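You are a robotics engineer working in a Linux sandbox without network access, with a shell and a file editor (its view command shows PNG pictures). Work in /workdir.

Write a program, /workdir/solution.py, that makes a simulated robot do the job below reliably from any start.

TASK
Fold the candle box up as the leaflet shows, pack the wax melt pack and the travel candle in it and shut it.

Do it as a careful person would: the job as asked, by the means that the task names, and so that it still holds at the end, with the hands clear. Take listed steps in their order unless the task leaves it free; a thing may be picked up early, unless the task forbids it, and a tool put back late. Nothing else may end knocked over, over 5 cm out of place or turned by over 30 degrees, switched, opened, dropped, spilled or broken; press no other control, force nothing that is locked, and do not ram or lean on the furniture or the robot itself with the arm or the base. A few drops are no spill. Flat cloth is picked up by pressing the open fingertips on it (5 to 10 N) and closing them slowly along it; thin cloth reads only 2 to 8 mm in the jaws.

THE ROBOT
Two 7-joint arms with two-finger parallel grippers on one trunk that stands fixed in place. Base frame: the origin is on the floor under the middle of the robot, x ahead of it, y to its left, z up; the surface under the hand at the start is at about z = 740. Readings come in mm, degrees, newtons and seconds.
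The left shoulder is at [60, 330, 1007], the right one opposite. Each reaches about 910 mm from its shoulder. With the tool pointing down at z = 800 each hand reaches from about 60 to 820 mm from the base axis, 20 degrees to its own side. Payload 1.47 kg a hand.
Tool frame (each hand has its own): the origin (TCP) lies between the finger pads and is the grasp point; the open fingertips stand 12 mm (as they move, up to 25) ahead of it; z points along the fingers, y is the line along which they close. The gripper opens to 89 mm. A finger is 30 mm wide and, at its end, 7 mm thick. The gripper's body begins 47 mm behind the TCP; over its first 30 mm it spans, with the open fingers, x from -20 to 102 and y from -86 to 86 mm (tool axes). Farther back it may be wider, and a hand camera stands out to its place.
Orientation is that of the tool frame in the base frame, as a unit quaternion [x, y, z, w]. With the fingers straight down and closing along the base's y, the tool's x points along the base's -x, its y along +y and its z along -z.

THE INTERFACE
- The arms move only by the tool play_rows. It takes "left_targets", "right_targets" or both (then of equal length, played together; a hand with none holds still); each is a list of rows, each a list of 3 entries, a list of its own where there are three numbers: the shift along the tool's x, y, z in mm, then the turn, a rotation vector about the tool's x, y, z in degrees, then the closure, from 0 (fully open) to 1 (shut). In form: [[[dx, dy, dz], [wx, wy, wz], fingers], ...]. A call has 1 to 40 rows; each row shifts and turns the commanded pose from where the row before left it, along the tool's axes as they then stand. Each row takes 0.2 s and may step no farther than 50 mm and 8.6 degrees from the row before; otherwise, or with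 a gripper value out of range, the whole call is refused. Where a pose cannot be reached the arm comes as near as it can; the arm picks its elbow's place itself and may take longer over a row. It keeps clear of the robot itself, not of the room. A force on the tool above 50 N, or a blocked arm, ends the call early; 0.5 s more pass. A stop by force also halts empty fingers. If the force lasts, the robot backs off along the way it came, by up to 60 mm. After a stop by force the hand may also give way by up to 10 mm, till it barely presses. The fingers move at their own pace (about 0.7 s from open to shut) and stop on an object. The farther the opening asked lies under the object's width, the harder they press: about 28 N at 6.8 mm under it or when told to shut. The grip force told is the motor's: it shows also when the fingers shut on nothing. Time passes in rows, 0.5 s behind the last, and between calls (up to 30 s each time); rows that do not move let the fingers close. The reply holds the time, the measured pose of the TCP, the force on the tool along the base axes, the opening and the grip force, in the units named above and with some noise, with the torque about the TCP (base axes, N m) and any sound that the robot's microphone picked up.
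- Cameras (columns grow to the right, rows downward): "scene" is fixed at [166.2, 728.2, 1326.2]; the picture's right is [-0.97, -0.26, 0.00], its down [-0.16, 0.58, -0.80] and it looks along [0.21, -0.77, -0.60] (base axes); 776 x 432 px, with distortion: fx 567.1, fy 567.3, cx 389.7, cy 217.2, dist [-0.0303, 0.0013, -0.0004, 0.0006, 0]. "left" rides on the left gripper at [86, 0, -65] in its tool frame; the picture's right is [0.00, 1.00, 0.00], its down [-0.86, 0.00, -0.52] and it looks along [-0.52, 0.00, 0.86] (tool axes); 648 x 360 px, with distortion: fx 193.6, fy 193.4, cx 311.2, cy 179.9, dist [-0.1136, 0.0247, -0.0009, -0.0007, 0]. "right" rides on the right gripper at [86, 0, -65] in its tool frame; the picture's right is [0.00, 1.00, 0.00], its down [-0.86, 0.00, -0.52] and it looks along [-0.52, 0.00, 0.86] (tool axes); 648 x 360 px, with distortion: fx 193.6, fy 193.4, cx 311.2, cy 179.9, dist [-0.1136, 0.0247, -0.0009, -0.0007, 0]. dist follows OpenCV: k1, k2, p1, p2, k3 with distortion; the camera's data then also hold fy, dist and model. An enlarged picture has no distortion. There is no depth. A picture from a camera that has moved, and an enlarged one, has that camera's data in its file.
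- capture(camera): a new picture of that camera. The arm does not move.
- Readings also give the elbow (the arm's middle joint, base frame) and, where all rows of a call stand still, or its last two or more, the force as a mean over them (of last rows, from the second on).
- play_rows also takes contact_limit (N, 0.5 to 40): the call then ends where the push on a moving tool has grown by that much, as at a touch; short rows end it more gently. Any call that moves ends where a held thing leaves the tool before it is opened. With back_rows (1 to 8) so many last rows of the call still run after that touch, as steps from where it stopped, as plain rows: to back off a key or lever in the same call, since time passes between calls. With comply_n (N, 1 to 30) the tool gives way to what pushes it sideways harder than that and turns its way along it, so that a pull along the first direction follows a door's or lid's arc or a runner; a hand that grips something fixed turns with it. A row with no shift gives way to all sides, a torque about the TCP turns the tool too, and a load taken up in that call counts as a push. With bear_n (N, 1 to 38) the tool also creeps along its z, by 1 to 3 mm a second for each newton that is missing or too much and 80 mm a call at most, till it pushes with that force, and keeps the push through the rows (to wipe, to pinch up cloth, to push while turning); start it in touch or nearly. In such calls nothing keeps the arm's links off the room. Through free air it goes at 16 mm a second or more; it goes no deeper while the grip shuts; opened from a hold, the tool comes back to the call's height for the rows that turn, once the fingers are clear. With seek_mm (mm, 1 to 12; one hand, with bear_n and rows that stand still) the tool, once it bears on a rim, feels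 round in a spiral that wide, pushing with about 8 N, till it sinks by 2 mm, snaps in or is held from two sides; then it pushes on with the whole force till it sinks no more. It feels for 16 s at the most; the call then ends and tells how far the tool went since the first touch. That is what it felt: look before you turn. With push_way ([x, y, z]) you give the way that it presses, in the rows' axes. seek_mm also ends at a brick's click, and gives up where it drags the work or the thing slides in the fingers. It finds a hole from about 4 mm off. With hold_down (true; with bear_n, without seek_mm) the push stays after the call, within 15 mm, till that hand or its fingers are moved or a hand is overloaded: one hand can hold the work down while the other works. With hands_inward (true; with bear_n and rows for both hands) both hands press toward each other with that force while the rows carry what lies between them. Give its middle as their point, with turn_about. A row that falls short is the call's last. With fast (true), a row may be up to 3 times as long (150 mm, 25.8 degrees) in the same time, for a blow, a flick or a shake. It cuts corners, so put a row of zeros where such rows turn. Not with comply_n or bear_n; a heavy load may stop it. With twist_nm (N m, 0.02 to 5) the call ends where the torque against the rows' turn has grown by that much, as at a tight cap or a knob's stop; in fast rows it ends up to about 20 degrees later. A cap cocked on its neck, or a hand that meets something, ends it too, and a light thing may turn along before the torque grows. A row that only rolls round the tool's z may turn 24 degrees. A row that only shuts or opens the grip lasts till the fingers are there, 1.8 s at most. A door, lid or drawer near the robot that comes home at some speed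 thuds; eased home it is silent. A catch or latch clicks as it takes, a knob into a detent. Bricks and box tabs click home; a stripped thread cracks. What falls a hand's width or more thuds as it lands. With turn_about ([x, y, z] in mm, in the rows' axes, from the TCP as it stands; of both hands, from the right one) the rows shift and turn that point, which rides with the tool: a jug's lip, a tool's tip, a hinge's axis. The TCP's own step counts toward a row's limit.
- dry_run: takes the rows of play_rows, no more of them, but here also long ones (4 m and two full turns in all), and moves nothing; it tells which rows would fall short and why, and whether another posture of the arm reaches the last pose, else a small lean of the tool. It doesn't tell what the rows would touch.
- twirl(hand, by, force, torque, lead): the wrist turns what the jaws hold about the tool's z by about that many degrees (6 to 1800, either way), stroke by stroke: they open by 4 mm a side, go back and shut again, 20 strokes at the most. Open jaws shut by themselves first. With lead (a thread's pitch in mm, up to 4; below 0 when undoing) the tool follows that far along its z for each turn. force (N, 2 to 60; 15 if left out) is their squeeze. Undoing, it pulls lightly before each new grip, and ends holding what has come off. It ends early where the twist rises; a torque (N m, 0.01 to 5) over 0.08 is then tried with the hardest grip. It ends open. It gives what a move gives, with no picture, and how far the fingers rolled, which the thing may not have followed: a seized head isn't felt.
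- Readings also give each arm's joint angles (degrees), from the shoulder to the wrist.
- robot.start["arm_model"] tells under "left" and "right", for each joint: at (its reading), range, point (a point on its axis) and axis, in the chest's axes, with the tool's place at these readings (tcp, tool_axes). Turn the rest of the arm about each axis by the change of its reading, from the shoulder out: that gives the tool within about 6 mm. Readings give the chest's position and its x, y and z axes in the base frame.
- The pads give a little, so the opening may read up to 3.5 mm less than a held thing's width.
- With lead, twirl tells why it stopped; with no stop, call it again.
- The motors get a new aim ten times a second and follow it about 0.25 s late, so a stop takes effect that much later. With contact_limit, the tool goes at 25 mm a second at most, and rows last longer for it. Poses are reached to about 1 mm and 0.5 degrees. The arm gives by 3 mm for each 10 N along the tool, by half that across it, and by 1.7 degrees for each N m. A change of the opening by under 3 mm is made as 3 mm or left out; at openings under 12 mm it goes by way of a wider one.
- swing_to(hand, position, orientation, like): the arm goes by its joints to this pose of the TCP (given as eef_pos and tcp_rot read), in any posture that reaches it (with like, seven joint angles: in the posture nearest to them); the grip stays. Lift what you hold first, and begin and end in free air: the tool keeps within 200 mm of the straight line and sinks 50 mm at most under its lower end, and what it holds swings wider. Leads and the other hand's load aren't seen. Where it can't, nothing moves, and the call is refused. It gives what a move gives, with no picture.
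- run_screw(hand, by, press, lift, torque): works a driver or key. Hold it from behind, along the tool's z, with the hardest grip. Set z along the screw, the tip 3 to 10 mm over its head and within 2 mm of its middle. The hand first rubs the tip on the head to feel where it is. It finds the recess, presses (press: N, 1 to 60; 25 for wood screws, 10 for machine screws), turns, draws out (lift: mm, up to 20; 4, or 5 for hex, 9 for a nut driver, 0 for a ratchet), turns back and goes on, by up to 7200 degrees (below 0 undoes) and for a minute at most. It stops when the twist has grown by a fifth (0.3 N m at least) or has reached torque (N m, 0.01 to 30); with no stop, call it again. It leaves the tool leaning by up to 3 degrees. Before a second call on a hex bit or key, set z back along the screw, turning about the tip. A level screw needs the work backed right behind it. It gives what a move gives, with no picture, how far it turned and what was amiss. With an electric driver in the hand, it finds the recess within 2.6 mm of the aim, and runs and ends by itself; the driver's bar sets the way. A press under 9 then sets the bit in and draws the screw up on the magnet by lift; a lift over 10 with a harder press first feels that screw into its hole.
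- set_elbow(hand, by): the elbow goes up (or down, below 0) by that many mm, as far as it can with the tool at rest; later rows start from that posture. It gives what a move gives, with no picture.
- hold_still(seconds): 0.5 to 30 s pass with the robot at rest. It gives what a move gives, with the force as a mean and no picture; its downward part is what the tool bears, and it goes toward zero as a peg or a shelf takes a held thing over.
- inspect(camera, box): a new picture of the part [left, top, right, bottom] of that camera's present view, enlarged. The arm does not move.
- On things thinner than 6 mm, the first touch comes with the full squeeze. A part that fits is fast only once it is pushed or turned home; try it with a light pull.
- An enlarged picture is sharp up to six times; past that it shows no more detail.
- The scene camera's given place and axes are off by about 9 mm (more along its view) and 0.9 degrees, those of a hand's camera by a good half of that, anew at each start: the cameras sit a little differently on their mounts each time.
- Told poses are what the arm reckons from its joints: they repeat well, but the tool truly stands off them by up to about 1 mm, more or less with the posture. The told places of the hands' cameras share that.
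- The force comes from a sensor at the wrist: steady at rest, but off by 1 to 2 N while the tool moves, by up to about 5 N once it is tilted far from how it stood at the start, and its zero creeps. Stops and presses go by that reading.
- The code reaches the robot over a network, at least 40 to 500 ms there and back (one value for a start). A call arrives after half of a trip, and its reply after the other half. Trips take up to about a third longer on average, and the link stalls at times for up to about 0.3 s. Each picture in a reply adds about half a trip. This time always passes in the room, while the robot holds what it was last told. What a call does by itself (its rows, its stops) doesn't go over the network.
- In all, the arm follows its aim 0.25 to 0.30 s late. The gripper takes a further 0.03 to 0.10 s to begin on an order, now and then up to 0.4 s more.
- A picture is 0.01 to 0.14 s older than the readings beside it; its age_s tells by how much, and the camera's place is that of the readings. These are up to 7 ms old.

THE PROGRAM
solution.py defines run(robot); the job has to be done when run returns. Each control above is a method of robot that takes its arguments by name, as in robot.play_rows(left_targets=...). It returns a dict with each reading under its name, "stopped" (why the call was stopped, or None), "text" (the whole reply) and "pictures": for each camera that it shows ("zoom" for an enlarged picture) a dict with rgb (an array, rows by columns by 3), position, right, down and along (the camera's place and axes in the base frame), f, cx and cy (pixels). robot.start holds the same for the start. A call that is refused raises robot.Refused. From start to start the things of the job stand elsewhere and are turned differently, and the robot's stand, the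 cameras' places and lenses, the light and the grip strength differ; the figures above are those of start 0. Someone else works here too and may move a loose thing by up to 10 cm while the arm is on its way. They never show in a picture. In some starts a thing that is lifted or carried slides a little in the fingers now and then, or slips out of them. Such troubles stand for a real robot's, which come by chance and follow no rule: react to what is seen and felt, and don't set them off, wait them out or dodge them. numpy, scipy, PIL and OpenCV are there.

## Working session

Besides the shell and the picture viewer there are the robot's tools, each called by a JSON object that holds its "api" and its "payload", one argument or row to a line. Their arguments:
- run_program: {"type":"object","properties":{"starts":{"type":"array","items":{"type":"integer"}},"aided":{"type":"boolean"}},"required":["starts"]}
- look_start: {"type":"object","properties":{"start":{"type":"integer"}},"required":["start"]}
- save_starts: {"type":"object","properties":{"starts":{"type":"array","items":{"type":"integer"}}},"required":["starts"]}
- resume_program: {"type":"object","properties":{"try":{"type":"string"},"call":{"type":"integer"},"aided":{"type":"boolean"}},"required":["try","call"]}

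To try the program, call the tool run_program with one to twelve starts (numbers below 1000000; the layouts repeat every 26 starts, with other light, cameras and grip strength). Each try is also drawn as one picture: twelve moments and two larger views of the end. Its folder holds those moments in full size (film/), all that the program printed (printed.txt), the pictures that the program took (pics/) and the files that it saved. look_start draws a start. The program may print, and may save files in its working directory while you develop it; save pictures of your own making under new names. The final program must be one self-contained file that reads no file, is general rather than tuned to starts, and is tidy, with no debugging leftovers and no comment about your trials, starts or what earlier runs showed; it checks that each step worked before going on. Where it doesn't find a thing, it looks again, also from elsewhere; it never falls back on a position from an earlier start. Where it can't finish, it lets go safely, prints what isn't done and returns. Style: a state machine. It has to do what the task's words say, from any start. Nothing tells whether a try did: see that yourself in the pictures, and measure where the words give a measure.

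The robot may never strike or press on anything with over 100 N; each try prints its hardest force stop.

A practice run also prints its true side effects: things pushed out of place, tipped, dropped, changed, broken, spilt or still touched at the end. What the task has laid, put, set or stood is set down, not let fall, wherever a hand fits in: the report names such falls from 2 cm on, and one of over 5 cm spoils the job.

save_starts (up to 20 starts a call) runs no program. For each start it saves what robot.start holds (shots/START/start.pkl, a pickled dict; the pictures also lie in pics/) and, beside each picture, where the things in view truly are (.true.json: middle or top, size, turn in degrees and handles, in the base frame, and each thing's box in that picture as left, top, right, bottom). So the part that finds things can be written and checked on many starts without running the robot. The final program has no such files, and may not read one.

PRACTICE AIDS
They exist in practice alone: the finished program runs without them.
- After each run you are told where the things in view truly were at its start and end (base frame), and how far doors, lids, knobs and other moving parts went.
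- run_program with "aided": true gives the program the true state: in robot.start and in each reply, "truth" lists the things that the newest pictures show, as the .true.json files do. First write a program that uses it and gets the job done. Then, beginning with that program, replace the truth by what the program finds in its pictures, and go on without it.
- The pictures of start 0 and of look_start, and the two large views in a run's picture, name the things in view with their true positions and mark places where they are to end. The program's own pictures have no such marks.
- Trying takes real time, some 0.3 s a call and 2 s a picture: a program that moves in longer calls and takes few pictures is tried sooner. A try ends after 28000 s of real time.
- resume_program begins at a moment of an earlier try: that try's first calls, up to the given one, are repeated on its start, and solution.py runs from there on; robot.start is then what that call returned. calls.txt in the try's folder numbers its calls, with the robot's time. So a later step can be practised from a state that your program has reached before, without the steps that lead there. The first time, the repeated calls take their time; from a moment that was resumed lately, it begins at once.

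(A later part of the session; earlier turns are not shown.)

```bash
cd /workdir; cat src/p1_base.py
```

```text
"""Folds the candle box, packs the wax melt pack and the travel candle in it and shuts it.

The job is a state machine (class Job). Every state looks first, acts, and checks what it did.
Motions are written in the box frame: origin in the middle of the box floor on the table,
+Y toward the lid, +X toward the side that is nearer to the robot, z up. The "front" hand works
at the front wall, the "rear" hand at the lid. Lengths are in mm, angles in degrees, forces in N.
"""
import copy
import re
from collections import Counter, namedtuple
from contextlib import suppress
from functools import partial
from itertools import product, takewhile

import cv2
import numpy as np
from scipy.spatial.transform import Rotation

TABLE = 740.0
X, Y, UP = np.eye(3)


class Failed(Exception):
    """A step did not work."""


# ---------------------------------------------------------------------------- geometry

def vec(*values):
    return np.array(values, float)


def sind(angle):
    return np.sin(np.radians(angle))


def cosd(angle):
    return np.cos(np.radians(angle))


def turn(axis, angle):
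    """The rotation about a unit axis."""
    return cv2.Rodrigues(np.radians(angle) * np.asarray(axis, float))[0]


def rotation_between(start, end):
    """The rotation vector that takes one frame to another, in the first one's axes."""
    return Rotation.from_matrix(start.T @ end).as_rotvec(degrees=True)


def frame(z, x):
    z = z / np.linalg.norm(z)
    x = x - z * (x @ z)
    x = x / np.linalg.norm(x)
    return np.column_stack([x, np.cross(z, x), z])


def cuboid(low, high):
    return np.array(list(product(*zip(low, high))), float)


# ---------------------------------------------------------------------------- arms and grippers

OPEN = 88.8
PAD_HALF_WIDTH = 15.0
PAD_THICKNESS = 6.5
GRIPPER_SOLIDS = [cuboid((-24, -56, z - 28), (36, 56, z)) for z in range(-44, -200, -28)] + [
    cuboid((30, -22, -104), (114, 22, -60)), cuboid((-58, -22, -124), (-24, 22, -76))]
# Balls round the gripper (x, y, z in the tool frame and radius) and the arm's radius, with some room.
GRIPPER_BALLS = np.array([(0, 0, -230, 55), (0, 0, -180, 50), (-38, 0, -100, 32), (60, 0, -82, 28), (93, 0, -82, 30),
                          *((0, side * y, z, radius) for side in (1, -1) for y, z, radius in
                            ((22, -130, 40), (22, -75, 40), (62, -42, 26), (30, 0, 28)))], float)
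ARM_RADIUS = 70.0

Way = namedtuple("Way", "position axes closure")


def tool(camera, lean=0.0, toward=0.0):
    """Fingers down, the camera at one azimuth, the wrist leant toward another."""
    upright = frame(-UP, vec(cosd(camera), sind(camera), 0))
    return turn((-sind(toward), cosd(toward), 0), lean) @ upright


def tip_depth(width):
    """How far the fingertips stand ahead of the TCP at this opening."""
    return np.sqrt(55.0 ** 2 - (width / 2 - 8.9) ** 2) - 29.8


def closure(width):
    return float(np.clip(1 - width / OPEN, 0, 1))


def divide(start, end, count):
    """So many even steps from one waypoint to the next."""
    spin = np.radians(rotation_between(start.axes, end.axes))
    return [Way(start.position + share * (end.position - start.position),
                start.axes @ cv2.Rodrigues(share * spin)[0], end.closure)
            for share in np.arange(1, count + 1) / count]


def steps_needed(start, end, step):
    shift = np.linalg.norm(end.position - start.position)
    spin = rotation_between(start.axes, end.axes)
    most = 23.0 if shift < 0.01 and np.linalg.norm(spin[:2]) < 0.01 else 8.0
    return int(np.ceil(max(shift / step, np.linalg.norm(spin) / most, 0.5) - 1e-6))


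def gripper_balls(position, axes):
    return np.c_[position + GRIPPER_BALLS[:, :3] @ axes.T, GRIPPER_BALLS[:, 3]]


def crowding(balls, others):
    """Grows as two sets of balls overlap; each is given moment by moment, or once if it is at rest."""
    if balls.ndim == others.ndim == 3:
        balls, others = balls[:len(others)], others[:len(balls)]
    ours, theirs = balls[..., :, None, :], others[..., None, :, :]
    overlap = ours[..., 3] + theirs[..., 3] - np.linalg.norm(ours[..., :3] - theirs[..., :3], axis=-1)
    return (np.maximum(0, overlap.max(axis=(0, 2))) ** 2).sum() / 120


class Chain:
    """An arm's kinematics, for choosing postures that later rows can follow."""

    def __init__(self, start, name):
        model = start["arm_model"][name]
        chest, axes = np.array(start["chest position"]), np.array(start["chest axes"]).T
        self.outward = 1 if name == "left" else -1
        self.home = np.array(model["at"])
        self.low, self.high = np.array(model["range"]).T
        self.points = np.array(model["point"]) @ axes.T + chest
        self.axes = np.array(model["axis"]) @ axes.T
        self.axes /= np.linalg.norm(self.axes, axis=1, keepdims=True)
        self.tcp = axes @ model["tcp"] + chest
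        self.tool = Rotation.from_matrix(axes @ np.array(model["tool_axes"]).T).as_matrix()
        self.elbow_room = np.inf if name == "left" else 450.0

    def forward(self, joints):
        """The tool's position and axes, and each joint's point and axis."""
        spin, shift = np.eye(3), np.zeros(3)
        points, axes = np.empty((7, 3)), np.empty((7, 3))
        for i, angle in enumerate(joints - self.home):
            points[i], axes[i] = spin @ self.points[i] + shift, spin @ self.axes[i]
            spin = spin @ turn(self.axes[i], angle)
            shift = points[i] - spin @ self.points[i]
        return spin @ self.tcp + shift, spin @ self.tool, points, axes

    @staticmethod
    def jacobian(position, points, axes):
        return np.vstack([np.cross(axes, position - points).T / 300, axes.T])

    def solve(self, way, joints):
        """The joints at a waypoint, found by the least motion from these; None if out of reach."""
        for _ in range(30):
            position, axes, points, joint_axes = self.forward(joints)
            spin = axes @ cv2.Rodrigues(axes.T @ way.axes)[0].ravel()
            error = np.concatenate([(way.position - position) / 300, spin])
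            size = np.linalg.norm(error)
            if size < 1e-3:
                return joints
            jacobian = self.jacobian(position, points, joint_axes)
            damped = jacobian @ jacobian.T + 1e-4 * np.eye(6)
            change = jacobian.T @ np.linalg.solve(damped, error * min(1, 0.3 / size))
            joints = joints + np.degrees(change)
        return None

    def strains(self, joints):
        """Penalties: first for an elbow far out, then for a low one, singular postures and joint limits."""
        position, _, points, axes = self.forward(joints)
        beyond = self.outward * points[3, 1] + 85 * abs(axes[3, 1]) + 55 - self.elbow_room
        ease = np.linalg.svd(self.jacobian(position, points, axes), compute_uv=False)[-1]
        margins = np.delete(np.minimum(joints - self.low, self.high - joints), 3)
        shortfalls = np.maximum(0, (beyond, 1250 - points[3, 2], 0.35 - ease, 30 - abs(joints[5]), 30 - margins.min()))
        return ((shortfalls / (18, 60, 0.055, 9, 13)) ** (4, 2, 2, 2, 4)) * (5, 1, 1, 1, 2)

    def swing_strain(self, path):
        """Grows as joints along a swing take the elbow far out, or the tool down or off the straight line."""
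        places = np.array([self.forward(joints)[0] for joints in path])
        astray = np.linalg.norm(places - np.linspace(places[0], places[-1], len(path)), axis=1).max()
        sunk = places[[0, -1], 2].min() - places[:, 2].min()
        return max(self.strains(joints)[0] for joints in path) + (astray / 110) ** 4 + (sunk / 25) ** 4

    def balls(self, joints):
        """Balls round the arm, from the middle of the upper arm on, and round the gripper."""
        position, axes, points, joint_axes = self.forward(joints)
        elbow, wrist = points[3], points[5]
        bend = wrist - joint_axes[4] * (joint_axes[4] @ (wrist - elbow))
        arm = np.vstack([(points[1] + elbow) / 2, elbow, np.linspace(bend, wrist, 8)])
        return np.vstack([np.c_[arm, np.full(len(arm), ARM_RADIUS)], gripper_balls(position, axes)])

    def follow(self, joints, ways):
        """The joints at each waypoint when rows lead through them, and the worst strain on the way."""
        worst, here, path = self.strains(joints), ways[0], []
        for way in ways:
            count = steps_needed(here, way, 20.0)
            if count > 1:
                for row in divide(here, way, (count + 2) // 3):
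                    reached = self.solve(row, joints)
                    joints = joints if reached is None else reached
                    worst = np.maximum(worst, 500 if reached is None else self.strains(joints))
                here = way
            path.append(joints)
        return path, worst.sum()

    def postures(self, way):
        """Some easy postures at a waypoint that differ in the elbow's place or the wrist's roll."""
        offset = way.position - self.points[0]
        bearing = -self.outward * np.degrees(np.arctan2(offset[1], offset[0]))
        found = []
        for swivel, tilt, roll in product((0, -35, 35, -70, 70), (-15, 15, -45, 45), (-110, 110)):
            joints = self.solve(way, vec(bearing + swivel, tilt, -swivel, 120, 0, 60, roll))
            if joints is not None:
                joints = (joints + 180) % 360 - 180
                if (self.strains(joints).sum() < 50 and np.all((self.low < joints) & (joints < self.high))
                        and all(np.abs(joints - other).max() > 10 for other in found)):
                    found.append(joints)
        return found


# How an arm may follow waypoints: by rows alone, or after a swing into a posture. transit holds its
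# balls on the way to the first waypoint, limbs the arm's balls at each of them.
Course = namedtuple("Course", "swing cost transit limbs")
Swing = namedtuple("Swing", "start end posture")


class Hand:
    """One hand: its readings and its last waypoint (aim)."""

    def __init__(self, name, readings):
        self.name, self.readings = name, readings
        self.chain = Chain(readings, name)
        self.aim = Way(self.position, self.axes, closure(self.width))

    def read(self, key):
        return np.array(self.readings[f"{self.name}_{key}"], float)

    position = property(lambda self: self.read("eef_pos"))
    axes = property(lambda self: Rotation.from_quat(self.read("tcp_rot")).as_matrix())
    force = property(lambda self: self.read("contact_force"))
    width = property(lambda self: float(self.read("grip_width")))
    joints = property(lambda self: self.read("joint angles"))

    def aim_where_it_is(self):
        self.aim = Way(self.position, self.axes, self.aim.closure)

    def shifted(self, shift=(0, 0, 0), width=None):
        """The present aim, shifted along the base axes."""
        return Way(self.aim.position + shift, self.aim.axes,
                   self.aim.closure if width is None else closure(width))

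    def aloft(self, way, other):
        """A waypoint near this one with room for a swing, also from the other hand's position."""
        x, y, z = way.position - 60 * way.axes[:, 2]
        if np.hypot(x - other[0], y - other[1]) < 200:
            y = other[1] + 200 * self.chain.outward
        return Way(vec(min(x, 560), y, max(z, TABLE + 210)), way.axes, self.aim.closure)

    def courses(self, ways, other=None):
        """The courses for following waypoints; with the other hand's position, also those with a swing."""
        chain = self.chain

        def rows(joints, start, end, count):
            return chain.follow(joints, [start, *divide(start, end, count)])
        options = [(None, *rows(self.joints, self.aim, ways[0], 9))]
        if other is not None:
            start, end = self.aloft(self.aim, other), self.aloft(ways[0], other)
            rising, at_first = rows(self.joints, self.aim, start, 3)
            for posture in chain.postures(end):
                swinging = np.linspace(rising[-1], posture, 10)
                sinking, at_last = rows(posture, end, ways[0], 4)
                effort = 5 + np.abs(posture - rising[-1]).sum() / 300 + chain.swing_strain(swinging)
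                options.append((Swing(start, end, posture), [*rising, *swinging, *sinking],
                                at_first + at_last / 2 + effort))
        found = []
        for swing, transit, cost in options:
            path, strain = chain.follow(transit[-1], ways)
            found.append(Course(swing, strain + cost / (1 if swing else 2), np.array([*map(chain.balls, transit[1:])]),
                                np.array([chain.balls(at)[:-len(GRIPPER_BALLS)] for at in path])))
        return found

    def solids(self):
        """Convex hulls of the gripper's body and the forearm, which may hide things."""
        position, axes = self.position, self.axes
        links = [*self.chain.forward(self.joints)[2][3:6], position - 230 * axes[:, 2]]
        block = cuboid((-48,) * 3, (48,) * 3)
        return ([position + solid @ axes.T for solid in GRIPPER_SOLIDS]
                + [point + block for a, b in zip(links, links[1:]) for point in np.linspace(a, b, 5)])


# One step of a rehearsed state: each hand's waypoint, and the hands that approach theirs in it.
Moment = namedtuple("Moment", "ways approaching")


class Body:
    """Moves both hands through waypoints given in the base frame."""

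    def __init__(self, robot):
        self.robot = robot
        self.readings = dict(robot.start)
        self.left, self.right = self.hands = [Hand(n, self.readings) for n in ("left", "right")]
        self.script = []

    def call(self, control, **arguments):
        try:
            reply = getattr(self.robot, control)(**arguments)
        except self.robot.Refused as refusal:
            raise Failed(f"{control} was refused: {refusal}") from None
        self.readings.update(reply)
        return reply

    def require(self, fine, trouble):
        if not fine:
            raise Failed(trouble)

    def wait(self, seconds):
        self.call("hold_still", seconds=seconds)

    def move(self, hand, *ways, **options):
        return self.play({hand: ways}, **options)

    def play(self, paths, step=35.0, **options):
        """Plays equally long lists of waypoints together; returns the last reply."""
        hands, legs = list(paths), list(zip(*paths.values()))
        for _ in range(12):
            rows, last = [], [hand.aim for hand in hands]
            for leg in legs:
                count = max(steps_needed(a, b, step) for a, b in zip(last, leg))
                rows += zip(*(divide(a, b, count) for a, b in zip(last, leg)))
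                last = leg
            reply = self.play_rows(hands, rows[:40], options)
            stop, done = reply["stopped"], 40
            if stop and "left the tool" in stop:
                row = re.search(r"row (\d+)", stop)
                done = int(row.group(1)) - 1 if row else 0
            elif stop and "as was asked" in stop:
                return reply
            elif stop:
                raise Failed(stop)
            legs = rows[done:]
            if not legs:
                return reply
        raise Failed("the move was interrupted again and again")

    def play_rows(self, hands, rows, options):
        targets = {}
        for hand, ways in zip(hands, zip(*rows)):
            targets[hand.name + "_targets"] = [
                [(a.axes.T @ (b.position - a.position)).tolist(),
                 rotation_between(a.axes, b.axes).tolist(), b.closure]
                for a, b in zip((hand.aim, *ways), ways)]
        reply = self.call("play_rows", **targets, **options)
        misses = re.findall(r"short by ([\d.]+) mm and ([\d.]+) degrees", reply["text"])
        for hand, way in zip(hands, rows[-1]):
            hand.aim = way
            if reply["stopped"] or misses:
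                hand.aim_where_it_is()
            elif "bear_n" in options:
                hand.aim = way._replace(position=hand.position)
        if any(float(mm) > 4 or float(degrees) > 4 for mm, degrees in misses):
            raise Failed("a pose was out of reach")
        return reply

    def bear(self, hand, force, direction, seconds=2.0, stay=False, shift=(0, 0, 0)):
        """Pushes along a direction of the base frame; with stay, till the hand is next moved."""
        if force > 15 and -hand.force @ direction < 4:
            self.bear(hand, 8, direction, 1.0, stay)
        way = hand.aim.axes.T @ direction / np.linalg.norm(direction)
        keep = {"hold_down": True} if stay else {}
        return self.move(hand, *[hand.shifted(shift)] * round(seconds / 0.2), step=3, bear_n=force,
                         push_way=way.tolist(), **keep)

    def rise(self, height, *hands):
        """Lifts hands straight up into free air, where aim and pose agree again."""
        self.play({hand: [hand.shifted(UP * max(0, TABLE + height - hand.aim.position[2]))] * 2
                   for hand in hands})
        for hand in hands:
            if (np.linalg.norm(hand.position - hand.aim.position) > 1.5
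                    or np.linalg.norm(rotation_between(hand.axes, hand.aim.axes)) > 1):
                hand.aim_where_it_is()

    def approach(self, hovers):
        """Takes hands to waypoints in free air, the farther one first, in postures fit for what is to follow."""
        ahead = self.moments_ahead(hovers)
        waiting = sorted(hovers, key=lambda hand: hovers[hand].position[0])
        while waiting:
            hand = waiting.pop()
            courses = self.best_courses(hand, ahead, bool(waiting))
            for other in waiting:
                self.give_way(other, courses[0].transit)
            self.take_course(hand, hovers[hand], courses)

    def other(self, hand):
        return self.right if hand is self.left else self.left

    def moments_ahead(self, hovers):
        """What the script expects from this approach on."""
        while self.script and not self.script[0].approaching:
            self.script.pop(0)
        self.script = self.script[1:]
        return [Moment({hand.name: hovers.get(hand, hand.aim) for hand in self.hands}, ()), *self.script]

    def courses_ahead(self, hand, other, ahead, may_swing):
        """A hand's courses up to its next approach, past the other hand's gripper."""
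        ahead = list(takewhile(lambda moment: hand.name not in moment.approaching, ahead))
        gripper = np.array([gripper_balls(*moment.ways[other.name][:2]) for moment in ahead])
        return [course._replace(cost=course.cost + crowding(course.limbs, gripper))
                for course in hand.courses([moment.ways[hand.name] for moment in ahead],
                                           other.position if may_swing else None)]

    def best_courses(self, hand, ahead, other_is_free):
        """A hand's courses that suit what lies ahead of both arms; best first."""
        other = self.other(hand)
        standing = other.chain.balls(other.joints)
        for may_swing in (False, True):
            theirs = self.courses_ahead(other, hand, ahead, may_swing and other_is_free)
            ours = self.courses_ahead(hand, other, ahead, may_swing)
            costs = [our.cost + (0 if other_is_free else crowding(our.transit, standing))
                     + min(their.cost + crowding(our.limbs, their.limbs) for their in theirs) for our in ours]
            if costs[0] < 12:
                break
        return [ours[i]._replace(cost=costs[i]) for i in np.argsort(costs)]

    def give_way(self, hand, transit):
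        """Moves a hand toward its own side till its arm is clear of the other's transit."""
        ways = [hand.shifted(distance * hand.chain.outward * Y) for distance in range(0, 301, 50)]
        for way, joints in zip(ways, hand.chain.follow(hand.joints, ways)[0]):
            if crowding(transit, hand.chain.balls(joints)) < 2:
                break
        if way is not ways[0]:
            courses = hand.courses([way], self.other(hand).position)
            self.take_course(hand, way, sorted(courses, key=lambda course: course.cost + crowding(
                transit, course.transit[-1]) + crowding(course.transit, transit[0])))

    def take_course(self, hand, way, courses):
        """Goes to a waypoint by the first of these courses for which the robot finds a way."""
        for course in courses:
            self.require(course.cost < courses[0].cost + 100, f"the {hand.name} arm found no safe way")
            if course.swing is None or self.swing(hand, *course.swing):
                break
        self.move(hand, way, step=45.0)

    def swing(self, hand, start, end, posture):
        """Goes by rows to one waypoint and by the joints to another; tells whether the robot would."""
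        if hand.aim is not start:
            self.move(hand, start, step=45.0)
            hand.aim = start
        try:
            self.call("swing_to", hand=hand.name, position=end.position.tolist(), like=posture.tolist(),
                      orientation=Rotation.from_matrix(end.axes).as_quat().tolist())
        except Failed:
            return False
        hand.aim = end
        self.require(np.linalg.norm(hand.position - end.position) < 5, "the arm did not reach its posture")
        return True
```

```bash
cd /workdir; cat src/p2_vision.py
```

```text
# ---------------------------------------------------------------------------- the things' shapes

HALF = 1.3                      # half the card's thickness; hinges lie this high
FLOOR_X, FLOOR_Y = 69.0, 64.0   # hinge lines round the floor
EAR_Y = 60.7
SIDE, WALL, WALL_TOP = 39.5, 39.0, 7.0
LID_X, LID = 64.4, 118.0
FRONT_MIDDLE = -60.5            # middle of the doubled front wall

Panel = namedtuple("Panel", "name parent hinge outward outline")


def symmetric(*half):
    return [*half, *((-x, y) for x, y in reversed(half))]


def box_panels():
    """The flat blank's convex panels, parents first; each folds upward about its hinge."""
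    panels = [
        Panel("floor", None, None, None, symmetric((69, -64), (69, 64))),
        Panel("front", "floor", (0, -64), -Y, symmetric((70.5, -103), (70.5, -64))),
        Panel("top", "front", (0, -103), -Y, symmetric((66, -110), (66, -103))),
        Panel("inner", "top", (0, -110), -Y, symmetric((63, -148), (66, -110))),
        Panel("back", "floor", (0, 64), Y, symmetric((70.5, 64), (70.5, 103))),
        Panel("lid", "back", (0, 103), Y, symmetric((64.4, 103), (64.4, 221))),
        Panel("flap", "lid", (0, 221), Y, symmetric((58.5, 221), (58.5, 236), (47.5, 251)))]
    wing = [(0, 6), (5, 8), (12, 12), (19, 20), (26, 30), (31, 40), (31, 98), (0, 109)]
    for side, s in (("near", 1), ("far", -1)):
        def flipped(*points):
            return [(s * x, y) for x, y in points]
        panels += [
            Panel(side, "floor", (s * 69, 0), s * X,
                  flipped((69, -60.7), (108.5, -60.7), (108.5, 60.7), (69, 60.7))),
            Panel(side + " front ear", side, (0, -60.7), -Y,
                  flipped((71.5, -60.7), (71.5, -111), (96.5, -111), (106.5, -92), (106.5, -60.7))),
            Panel(side + " back ear", side, (0, 60.7), Y,
                  flipped((71.5, 60.7), (71.5, 107), (97.5, 107), (106.5, 89), (106.5, 60.7))),
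            Panel(side + " wing", "lid", (s * 64.4, 0), s * X,
                  flipped(*((64.4 + depth, 103 + along) for depth, along in wing))),
            Panel(side + " tab", "inner", None, None,
                  flipped((19.5, -148), (19.5, -151.3), (56, -151.3), (56, -148)))]
    return panels


def prism(outline, height):
    return np.array([(x, y, z) for z in (0, height) for x, y in outline], float)


PANELS = box_panels()
SLABS = [prism(panel.outline, 2 * HALF) for panel in PANELS]
HINGES = [panel.name for panel in PANELS if panel.hinge is not None]


def box_axes(box):
    """The box frame's axes; they are left-handed when the lid lies to the robot's left."""
    return turn(UP, box["yaw"]) * (box["mirror"], 1, 1)


def box_solids(box):
    """The panels' corners in the base frame.

    box holds x, y, yaw, mirror, each hinge's angle, how far the floor has risen about the near
    side's hinge, and its pitch about the blank's front end.
    """
    spin, shift = box_axes(box), vec(box["x"], box["y"], TABLE)
    for pivot, tilt in ((-150 * Y, turn(X, box["pitch"])), (vec(FLOOR_X, 0, HALF), turn(Y, box["rise"]))):
        spin, shift = spin @ tilt, shift + spin @ (pivot - tilt @ pivot)
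    placed, solids = {None: (spin, shift)}, []
    for panel, slab in zip(PANELS, SLABS):
        spin, shift = placed[panel.parent]
        if panel.hinge is not None:
            angle = box[panel.name] + box["rise"] * (panel.name == "near")
            hinge = vec(*panel.hinge, HALF)
            fold = turn((panel.outward[1], -panel.outward[0], 0), angle)
            spin, shift = spin @ fold, shift + spin @ (hinge - fold @ hinge)
        placed[panel.name] = spin, shift
        solids.append(slab @ spin.T + shift)
    return solids


def rings(*sizes):
    """Level circles, each given by its radius and height."""
    return np.array([(radius * cosd(angle), radius * sind(angle), height)
                     for radius, height in sizes for angle in range(0, 360, 20)])


# label: the part of the top that is not of the item's colour; route: how it is carried over the
# box frame to its slot, which is the last point; camera: where the hand's camera points there.
Item = namedtuple("Item", "name colour shape label width route camera")
WAX = Item("wax melt pack", "mint", prism(symmetric((25, -46), (25, 46)), 24), None, 50,
           [(-170, 90), (-135, 5), (-24, 5)], -90)
CANDLE = Item("travel candle", "copper", rings((25, 0), (27, 23), (25.5, 28)), rings((23, 28)), 54,
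              [(-150, -110), (33, -110), (33, 5)], 180)


def wall_form(front, top, inner, sides, ears):
    return {"front": front, "top": top, "inner": inner, "near": sides, "far": sides,
            "near front ear": ears, "far front ear": ears}


def lid_form(back, lid, wings, flap):
    return {"back": back, "lid": lid, "near wing": wings, "far wing": wings, "flap": flap}


# How the front wall may be found while it is being folded, and the lid while it is being shut.
WALL_FLAT, WALL_RAISED = wall_form(2, 0, 0, 76, 83), wall_form(48, 5, 5, 76, 83)
WALL_CURLED, WALL_LOCKED = wall_form(52, 34, 69, 76, 83), wall_form(89, 84, 96, 88, 90)
SPRUNG_OPEN, WINGS_IN = lid_form(50, 35, 55, 54), lid_form(90, 70, 86, 54)
FLAP_OUTSIDE, FLAP_IN = lid_form(88, 85, 86, 25), lid_form(87, 89, 86, 89)


# ---------------------------------------------------------------------------- seeing

CANVAS = (820, 440)
CELL = 4.0
PLAN = np.stack(np.meshgrid(np.arange(100, 820, CELL), np.arange(-560, 640, CELL), [TABLE],
                            indexing="ij"), -1)[:, :, 0]


class Camera:
    """A hand camera: its lens, the table's colour in it and how it truly sits on its mount."""

    def __init__(self, picture):
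        self.focal, self.centre = picture["f"], (vec(*CANVAS) - 1) / 2
        lens = np.array([[picture["f"], 0, picture["cx"]],
                         [0, picture.get("fy", picture["f"]), picture["cy"]], [0, 0, 1]])
        ideal = np.array([[self.focal, 0, self.centre[0]], [0, self.focal, self.centre[1]], [0, 0, 1]])
        self.maps = cv2.initUndistortRectifyMap(lens, np.array(picture.get("dist", np.zeros(5))), None,
                                                ideal, CANVAS, cv2.CV_32FC1)
        self.error = np.zeros(6)
        self.white = None


class View:
    """A picture without distortion, its colours told apart relative to the table's."""

    def __init__(self, camera, picture, solids):
        self.camera = camera
        self.position = np.array(picture["position"], float)
        self.axes = np.array([picture[key] for key in ("right", "down", "along")], float)
        raw = np.asarray(picture["rgb"], np.float32)
        rgb = cv2.remap(cv2.GaussianBlur(raw, (0, 0), 0.7), *camera.maps, cv2.INTER_LINEAR)
        inside = cv2.remap(np.ones(raw.shape[:2], np.float32), *camera.maps, cv2.INTER_LINEAR) > 0.99
        in_front = [solid for solid in solids if self.local(solid)[:, 2].min() > 10]
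        self.seen = inside & (self.draw(in_front) == 0)
        if camera.white is None:
            table = self.sample(rgb * self.seen[..., None], PLAN[55:115, 75:225]).reshape(-1, 3)
            pale = table.min(axis=1)
            camera.white = np.median(table[pale >= np.percentile(pale[pale > 0], 60)], axis=0) + 2
        self.rgb = (rgb + 2) / camera.white
        red, self.light, blue = np.log(self.rgb).transpose(2, 0, 1)
        ruddy, warm = red - self.light, self.light - blue
        brown = ruddy > 0.07 - 0.028 * self.light
        self.card = self.seen & brown & (warm < 0.55) & (ruddy < 0.32) & (self.light > -1.9)
        self.bare = self.seen & ~brown & (self.light > -1.3)
        self.cloth = (warm > 0.5) | (ruddy < -0.13)
        green = cv2.GaussianBlur(ruddy, (0, 0), 1.0)
        off_cloth = cv2.blur(np.float32(green < -0.11), (11, 11)) < 0.25
        self.colours = {"mint": (green < -0.038) & off_cloth & (self.light > -0.9),
                        "copper": (ruddy > 0.11) & (ruddy > 0.85 * warm + 0.02) & (self.light > -1.8)}

    def local(self, points):
        local = (points - self.position) @ self.axes.T
        error = self.camera.error
        return local @ cv2.Rodrigues(np.radians(error[3:]))[0].T + error[:3]

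    def project(self, points):
        local = self.local(points)
        return local[..., :2] / np.maximum(local[..., 2:], 10) * self.camera.focal + self.camera.centre

    def sample(self, image, points):
        return self.lookup(image, self.project(points))

    @staticmethod
    def lookup(image, pixels):
        return cv2.remap(image.astype(np.float32, copy=False), pixels.astype(np.float32), None,
                         cv2.INTER_LINEAR)

    def draw(self, solids):
        """The mask that convex solids cover."""
        mask = np.zeros(CANVAS[::-1], np.uint8)
        for solid in solids:
            corners = np.round(np.clip(self.project(solid), -4000, 4000) * 8).astype(np.int32)
            cv2.fillConvexPoly(mask, cv2.convexHull(corners), 1, shift=3)
        return mask

    def outline(self, solids):
        """Points on the solids' common silhouette: two corners, the share between, the normal.

        The normal is the unit of later measures: a pixel long, or a millimetre where that is more.
        """
        rows, first = [], 0
        for solid in solids:
            pixels, depths = self.project(solid), self.local(solid)[:, 2]
            if depths.min() > 15:
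                hull = cv2.convexHull(pixels.astype(np.float32), returnPoints=False).ravel()
                for a, b in zip(hull, np.roll(hull, -1)):
                    edge = pixels[b] - pixels[a]
                    length = np.linalg.norm(edge)
                    count = int(min(length, np.linalg.norm(solid[b] - solid[a])) / 3)
                    for share in (np.arange(count) + 0.5) / max(count, 1):
                        unit = max(1, self.camera.focal * ((1 - share) / depths[a] + share / depths[b]))
                        rows.append((first + a, first + b, share, *(unit / length * vec(edge[1], -edge[0]))))
            first += len(solid)
        rows = np.array(rows).reshape(-1, 5)
        if len(rows):
            beyond = self.trace(np.vstack(solids), rows) + 2 * rows[:, 3:]
            rows = rows[self.lookup(self.draw(solids), beyond[None])[0] < 0.2]
        return rows

    def trace(self, corners, rows):
        pixels = self.project(corners)
        a, b = pixels[rows[:, 0].astype(int)], pixels[rows[:, 1].astype(int)]
        return a + rows[:, 2:3] * (b - a)

    def edges(self, pixels, normals, span):
        """How far along each normal the card ends (nan if it doesn't), and where that can be told."""
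        reach = np.arange(-span, span + 0.1, 0.5)
        lines = pixels[:, None] + reach[:, None] * normals[:, None]
        card, bare = self.lookup(self.card, lines), self.lookup(self.bare, lines)
        drop = cv2.blur(card[:, :-1] * bare[:, 1:], (3, 1))
        middle = reach[np.argmax(drop * (1 - 0.01 * np.abs(reach[1:])), axis=1)] + 0.25
        close = pixels[:, None] + (middle[:, None] + np.arange(-3, 3.1, 0.5))[..., None] * normals[:, None]
        tint = self.lookup(self.rgb[..., 0] - self.rgb[..., 1], close)
        inner, outer = tint[:, :2].mean(axis=1), tint[:, -2:].mean(axis=1)
        share = np.clip((tint - outer[:, None]) / np.maximum(inner - outer, 1e-3)[:, None], 0, 1)
        offset = middle - 3.25 + 0.5 * share.sum(axis=1)
        clean = ((drop.max(axis=1) > 0.1) & (inner - outer > 0.012)
                 & (self.lookup(self.bare, close[:, -3:]).min(axis=1) > 0.5))
        telling = (card + bare)[:, np.abs(reach) <= 3].min(axis=1) > 0.5
        return np.where(clean, offset, np.nan), telling


def climb(score, guess, steps, rounds):
    """Pattern search over the entries named in steps, halving them after each round."""
    best, top = dict(guess), score(guess)
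    for scale in 0.5 ** np.arange(rounds):
        for _ in range(6):
            before = top
            for key, sign in product(steps, (1, -1)):
                trial = {**best, key: best[key] + sign * scale * steps[key]}
                value = score(trial)
                if value > top:
                    best, top = trial, value
            if top == before:
                break
    return best, top


def find_blank(views):
    """The flat blank's rough x, y and yaw anywhere on the table, and how well it matches."""
    evidence = sum(view.sample(view.card.astype(int) - view.bare, PLAN) for view in views) / len(views)
    evidence = np.pad(evidence, 70).astype(np.float32)
    best = (-np.inf, 0, 0, 0)
    for yaw in range(0, 360, 4):
        shape = np.zeros((141, 141), np.uint8)
        for slab in SLABS:
            corners = (slab @ turn(UP, yaw).T)[:, 1::-1] / CELL + 70
            cv2.fillConvexPoly(shape, cv2.convexHull(np.round(corners * 8).astype(np.int32)), 1, shift=3)
        template = 2.0 * shape - cv2.dilate(shape, np.ones((9, 9), np.uint8))
        match = cv2.matchTemplate(evidence, template.astype(np.float32), cv2.TM_CCORR)
        cell = np.unravel_index(match.argmax(), match.shape)
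        best = max(best, (match[cell] / np.abs(template).sum(), *PLAN[cell][:2], yaw))
    return best


def match_box(views, box, steps):
    """Coarse fit: lays the box over as much card and as little bare table as it can."""
    evidence = [view.card.astype(np.float32) - view.bare for view in views]

    def score(trial):
        solids = box_solids(trial)
        return sum(cv2.mean(image * view.draw(solids))[0] for view, image in zip(views, evidence))
    return climb(score, box, steps, 4)[0]


Fit = namedtuple("Fit", "box agreement doubt")


def fit_box(views, box, spread, cameras=(), spans=(9, 6, 4, 3, 3)):
    """Fine fit of the box's silhouette to the card's edges.

    spread gives the entries that may change, each with its prior deviation. The mounts of the
    cameras named are fitted along with them. The result tells the share of each view's
    silhouette that lies on an edge, and each entry's remaining deviation.
    """
    keys, prior, box = list(spread), box, dict(box)
    deviation = np.r_[[spread[key] for key in keys], np.tile([5, 5, 5, 0.6, 0.6, 0.6], len(cameras))]
    for span in spans:
        solids = box_solids(box)
        corners = np.vstack(solids)
        nudged = [np.vstack(box_solids({**box, key: box[key] + 0.1})) for key in keys]
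        normal_matrix = np.diag(deviation ** -2.0)
        pull = np.concatenate([[prior[key] - box[key] for key in keys],
                               *(-camera.error for camera in cameras)]) / deviation ** 2
        agreement = []
        for view in views:
            rows = view.outline(solids)
            if len(rows) < 10:
                continue
            pixels, normals = view.trace(corners, rows), rows[:, 3:]
            moved = [view.trace(other, rows) for other in nudged]
            for camera, i in product(cameras, range(6)):
                camera.error[i] += 0.1
                moved.append(view.trace(corners, rows))
                camera.error[i] -= 0.1
            slopes = (((np.array(moved) - pixels) * normals).sum(axis=2) / (normals ** 2).sum(axis=1)).T / 0.1
            offsets, telling = view.edges(pixels, normals, span)
            found = np.isfinite(offsets)
            offsets = np.where(found, offsets, 0)
            weights = found / (1 + (offsets / (span / 3.5)) ** 2) ** 2 / 1.5 ** 2
            normal_matrix += slopes.T @ (slopes * weights[:, None])
            pull += slopes.T @ (weights * offsets)
            agreement.append(((found & telling & (np.abs(offsets) < 1.8)).sum(), telling.sum()))
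        covariance = np.linalg.inv(normal_matrix)
        change = covariance @ pull
        for key, value in zip(keys, change):
            box[key] += value
        for camera, value in zip(cameras, change[len(keys):].reshape(-1, 6)):
            camera.error += value
    return Fit(box, np.array(agreement).reshape(-1, 2), dict(zip(keys, np.sqrt(np.diag(covariance)))))


def placed(shape, place):
    return shape @ turn(UP, place["yaw"]).T + (place["x"], place["y"], place["z"])


def find_item(item, views, region, base=TABLE):
    """The item's x, y and yaw within a region of the plan, or None if it isn't to be seen there."""
    masks = [view.colours[item.colour] & view.seen for view in views]
    known = [mask | (view.seen & (view.light > -1.1)) for view, mask in zip(views, masks)]
    halfway = PLAN + UP * (base - TABLE + item.shape[:, 2].mean())
    plan = sum(view.sample(mask, halfway) for view, mask in zip(views, masks))
    density = (cv2.GaussianBlur(plan, (0, 0), 5) - cv2.GaussianBlur(plan, (0, 0), 12)) * region

    def overlap(place):
        both = either = 0
        solid = placed(item.shape, place)
        for view, coloured, telling in zip(views, masks, known):
            inner = view.draw([solid]) > 0
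            outer = view.draw([1.8 * solid - 0.8 * solid.mean(axis=0)]) > 0
            if item.label is not None:
                inner &= view.draw([placed(item.label, place)]) == 0
            both += np.count_nonzero(inner & coloured)
            either += np.count_nonzero((inner & telling) | (outer & coloured))
        return both / (either + 30)

    if item is CANDLE:
        steps, offsets = {"x": 6, "y": 6}, list(product(range(-27, 28, 9), range(-27, 28, 9), [0]))
    else:
        steps, offsets = {"x": 12, "y": 12, "yaw": 12}, list(product([0], [0], range(0, 180, 20)))
    best, top = None, 0.45
    for _ in range(6):
        cell = np.unravel_index(density.argmax(), density.shape)
        if density[cell] < 0.02:
            break
        cv2.circle(density, (int(cell[1]), int(cell[0])), 15, 0, cv2.FILLED)
        x, y, _ = PLAN[cell]
        seeds = [{"x": x + dx, "y": y + dy, "z": base, "yaw": yaw} for dx, dy, yaw in offsets]
        place, value = climb(overlap, max(seeds, key=overlap), steps, 5)
        if value > top:
            best, top = place, value
    return best


def cloth_plan(views):
    """The cells of the plan that most views show under cloth."""
    votes = sum(view.sample(view.cloth & view.seen, PLAN) for view in views)
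    voters = sum(view.sample(view.seen & (view.light > -1.3), PLAN) for view in views)
    return votes > 0.6 * voters + 0.1


def work_area(views, box):
    """The x of the table's front edge, and the y of the cloths on both sides of the blank."""
    middle = np.abs(PLAN[0, :, 1] - box["y"]) < 250
    steps = 0
    for view in views:
        light = view.sample(view.light, PLAN)
        seen = cv2.erode(view.sample(view.seen & ~view.card, PLAN), np.ones((5, 5))) > 0.99
        steps = steps + (np.clip(light[2:] - light[:-2], -0.3, 0.3) * (seen[2:] & seen[:-2]))[:, middle]
    ahead = PLAN[1:-1, 0, 0]
    edge = ahead[np.argmax(steps.sum(axis=1) * (ahead < box["x"]))]
    band = (PLAN[:, 0, 0] > edge + 20) & (PLAN[:, 0, 0] < edge + 220)
    taken = PLAN[0, cloth_plan(views)[band].sum(axis=0) >= 4, 1]
    right = max(taken[taken < box["y"] - 100], default=box["y"] - 320)
    left = min(taken[taken > box["y"] + 100], default=box["y"] + 320)
    return edge, right, left


def find_snag(views, box):
    """Where a finger can hold down a cloth that lies on the blank's end; None if the blank is free."""
    outside = np.ones(PLAN.shape[:2], np.uint8)
    for solid in box_solids(box):
        cells = np.round((solid - PLAN[0, 0])[:, 1::-1] / CELL).astype(np.int32)
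        cv2.fillConvexPoly(outside, cv2.convexHull(cells), 0)
    distance = CELL * cv2.distanceTransform(outside, cv2.DIST_L2, 5)
    _, patches, measures, _ = cv2.connectedComponentsWithStats(np.uint8(cloth_plan(views)))
    cloth = (patches > 0) & (measures[patches, cv2.CC_STAT_AREA] > 200)
    touching, beside = PLAN[cloth & (distance < 5)], PLAN[cloth & (np.abs(distance - 20) < 3)]
    if len(touching) < 3 or not len(beside):
        return None
    behind = touching.mean(axis=0) + 40 * np.sign(touching[0, 1] - box["y"]) * Y
    return beside[np.argmin(np.linalg.norm(beside - behind, axis=1))]
```

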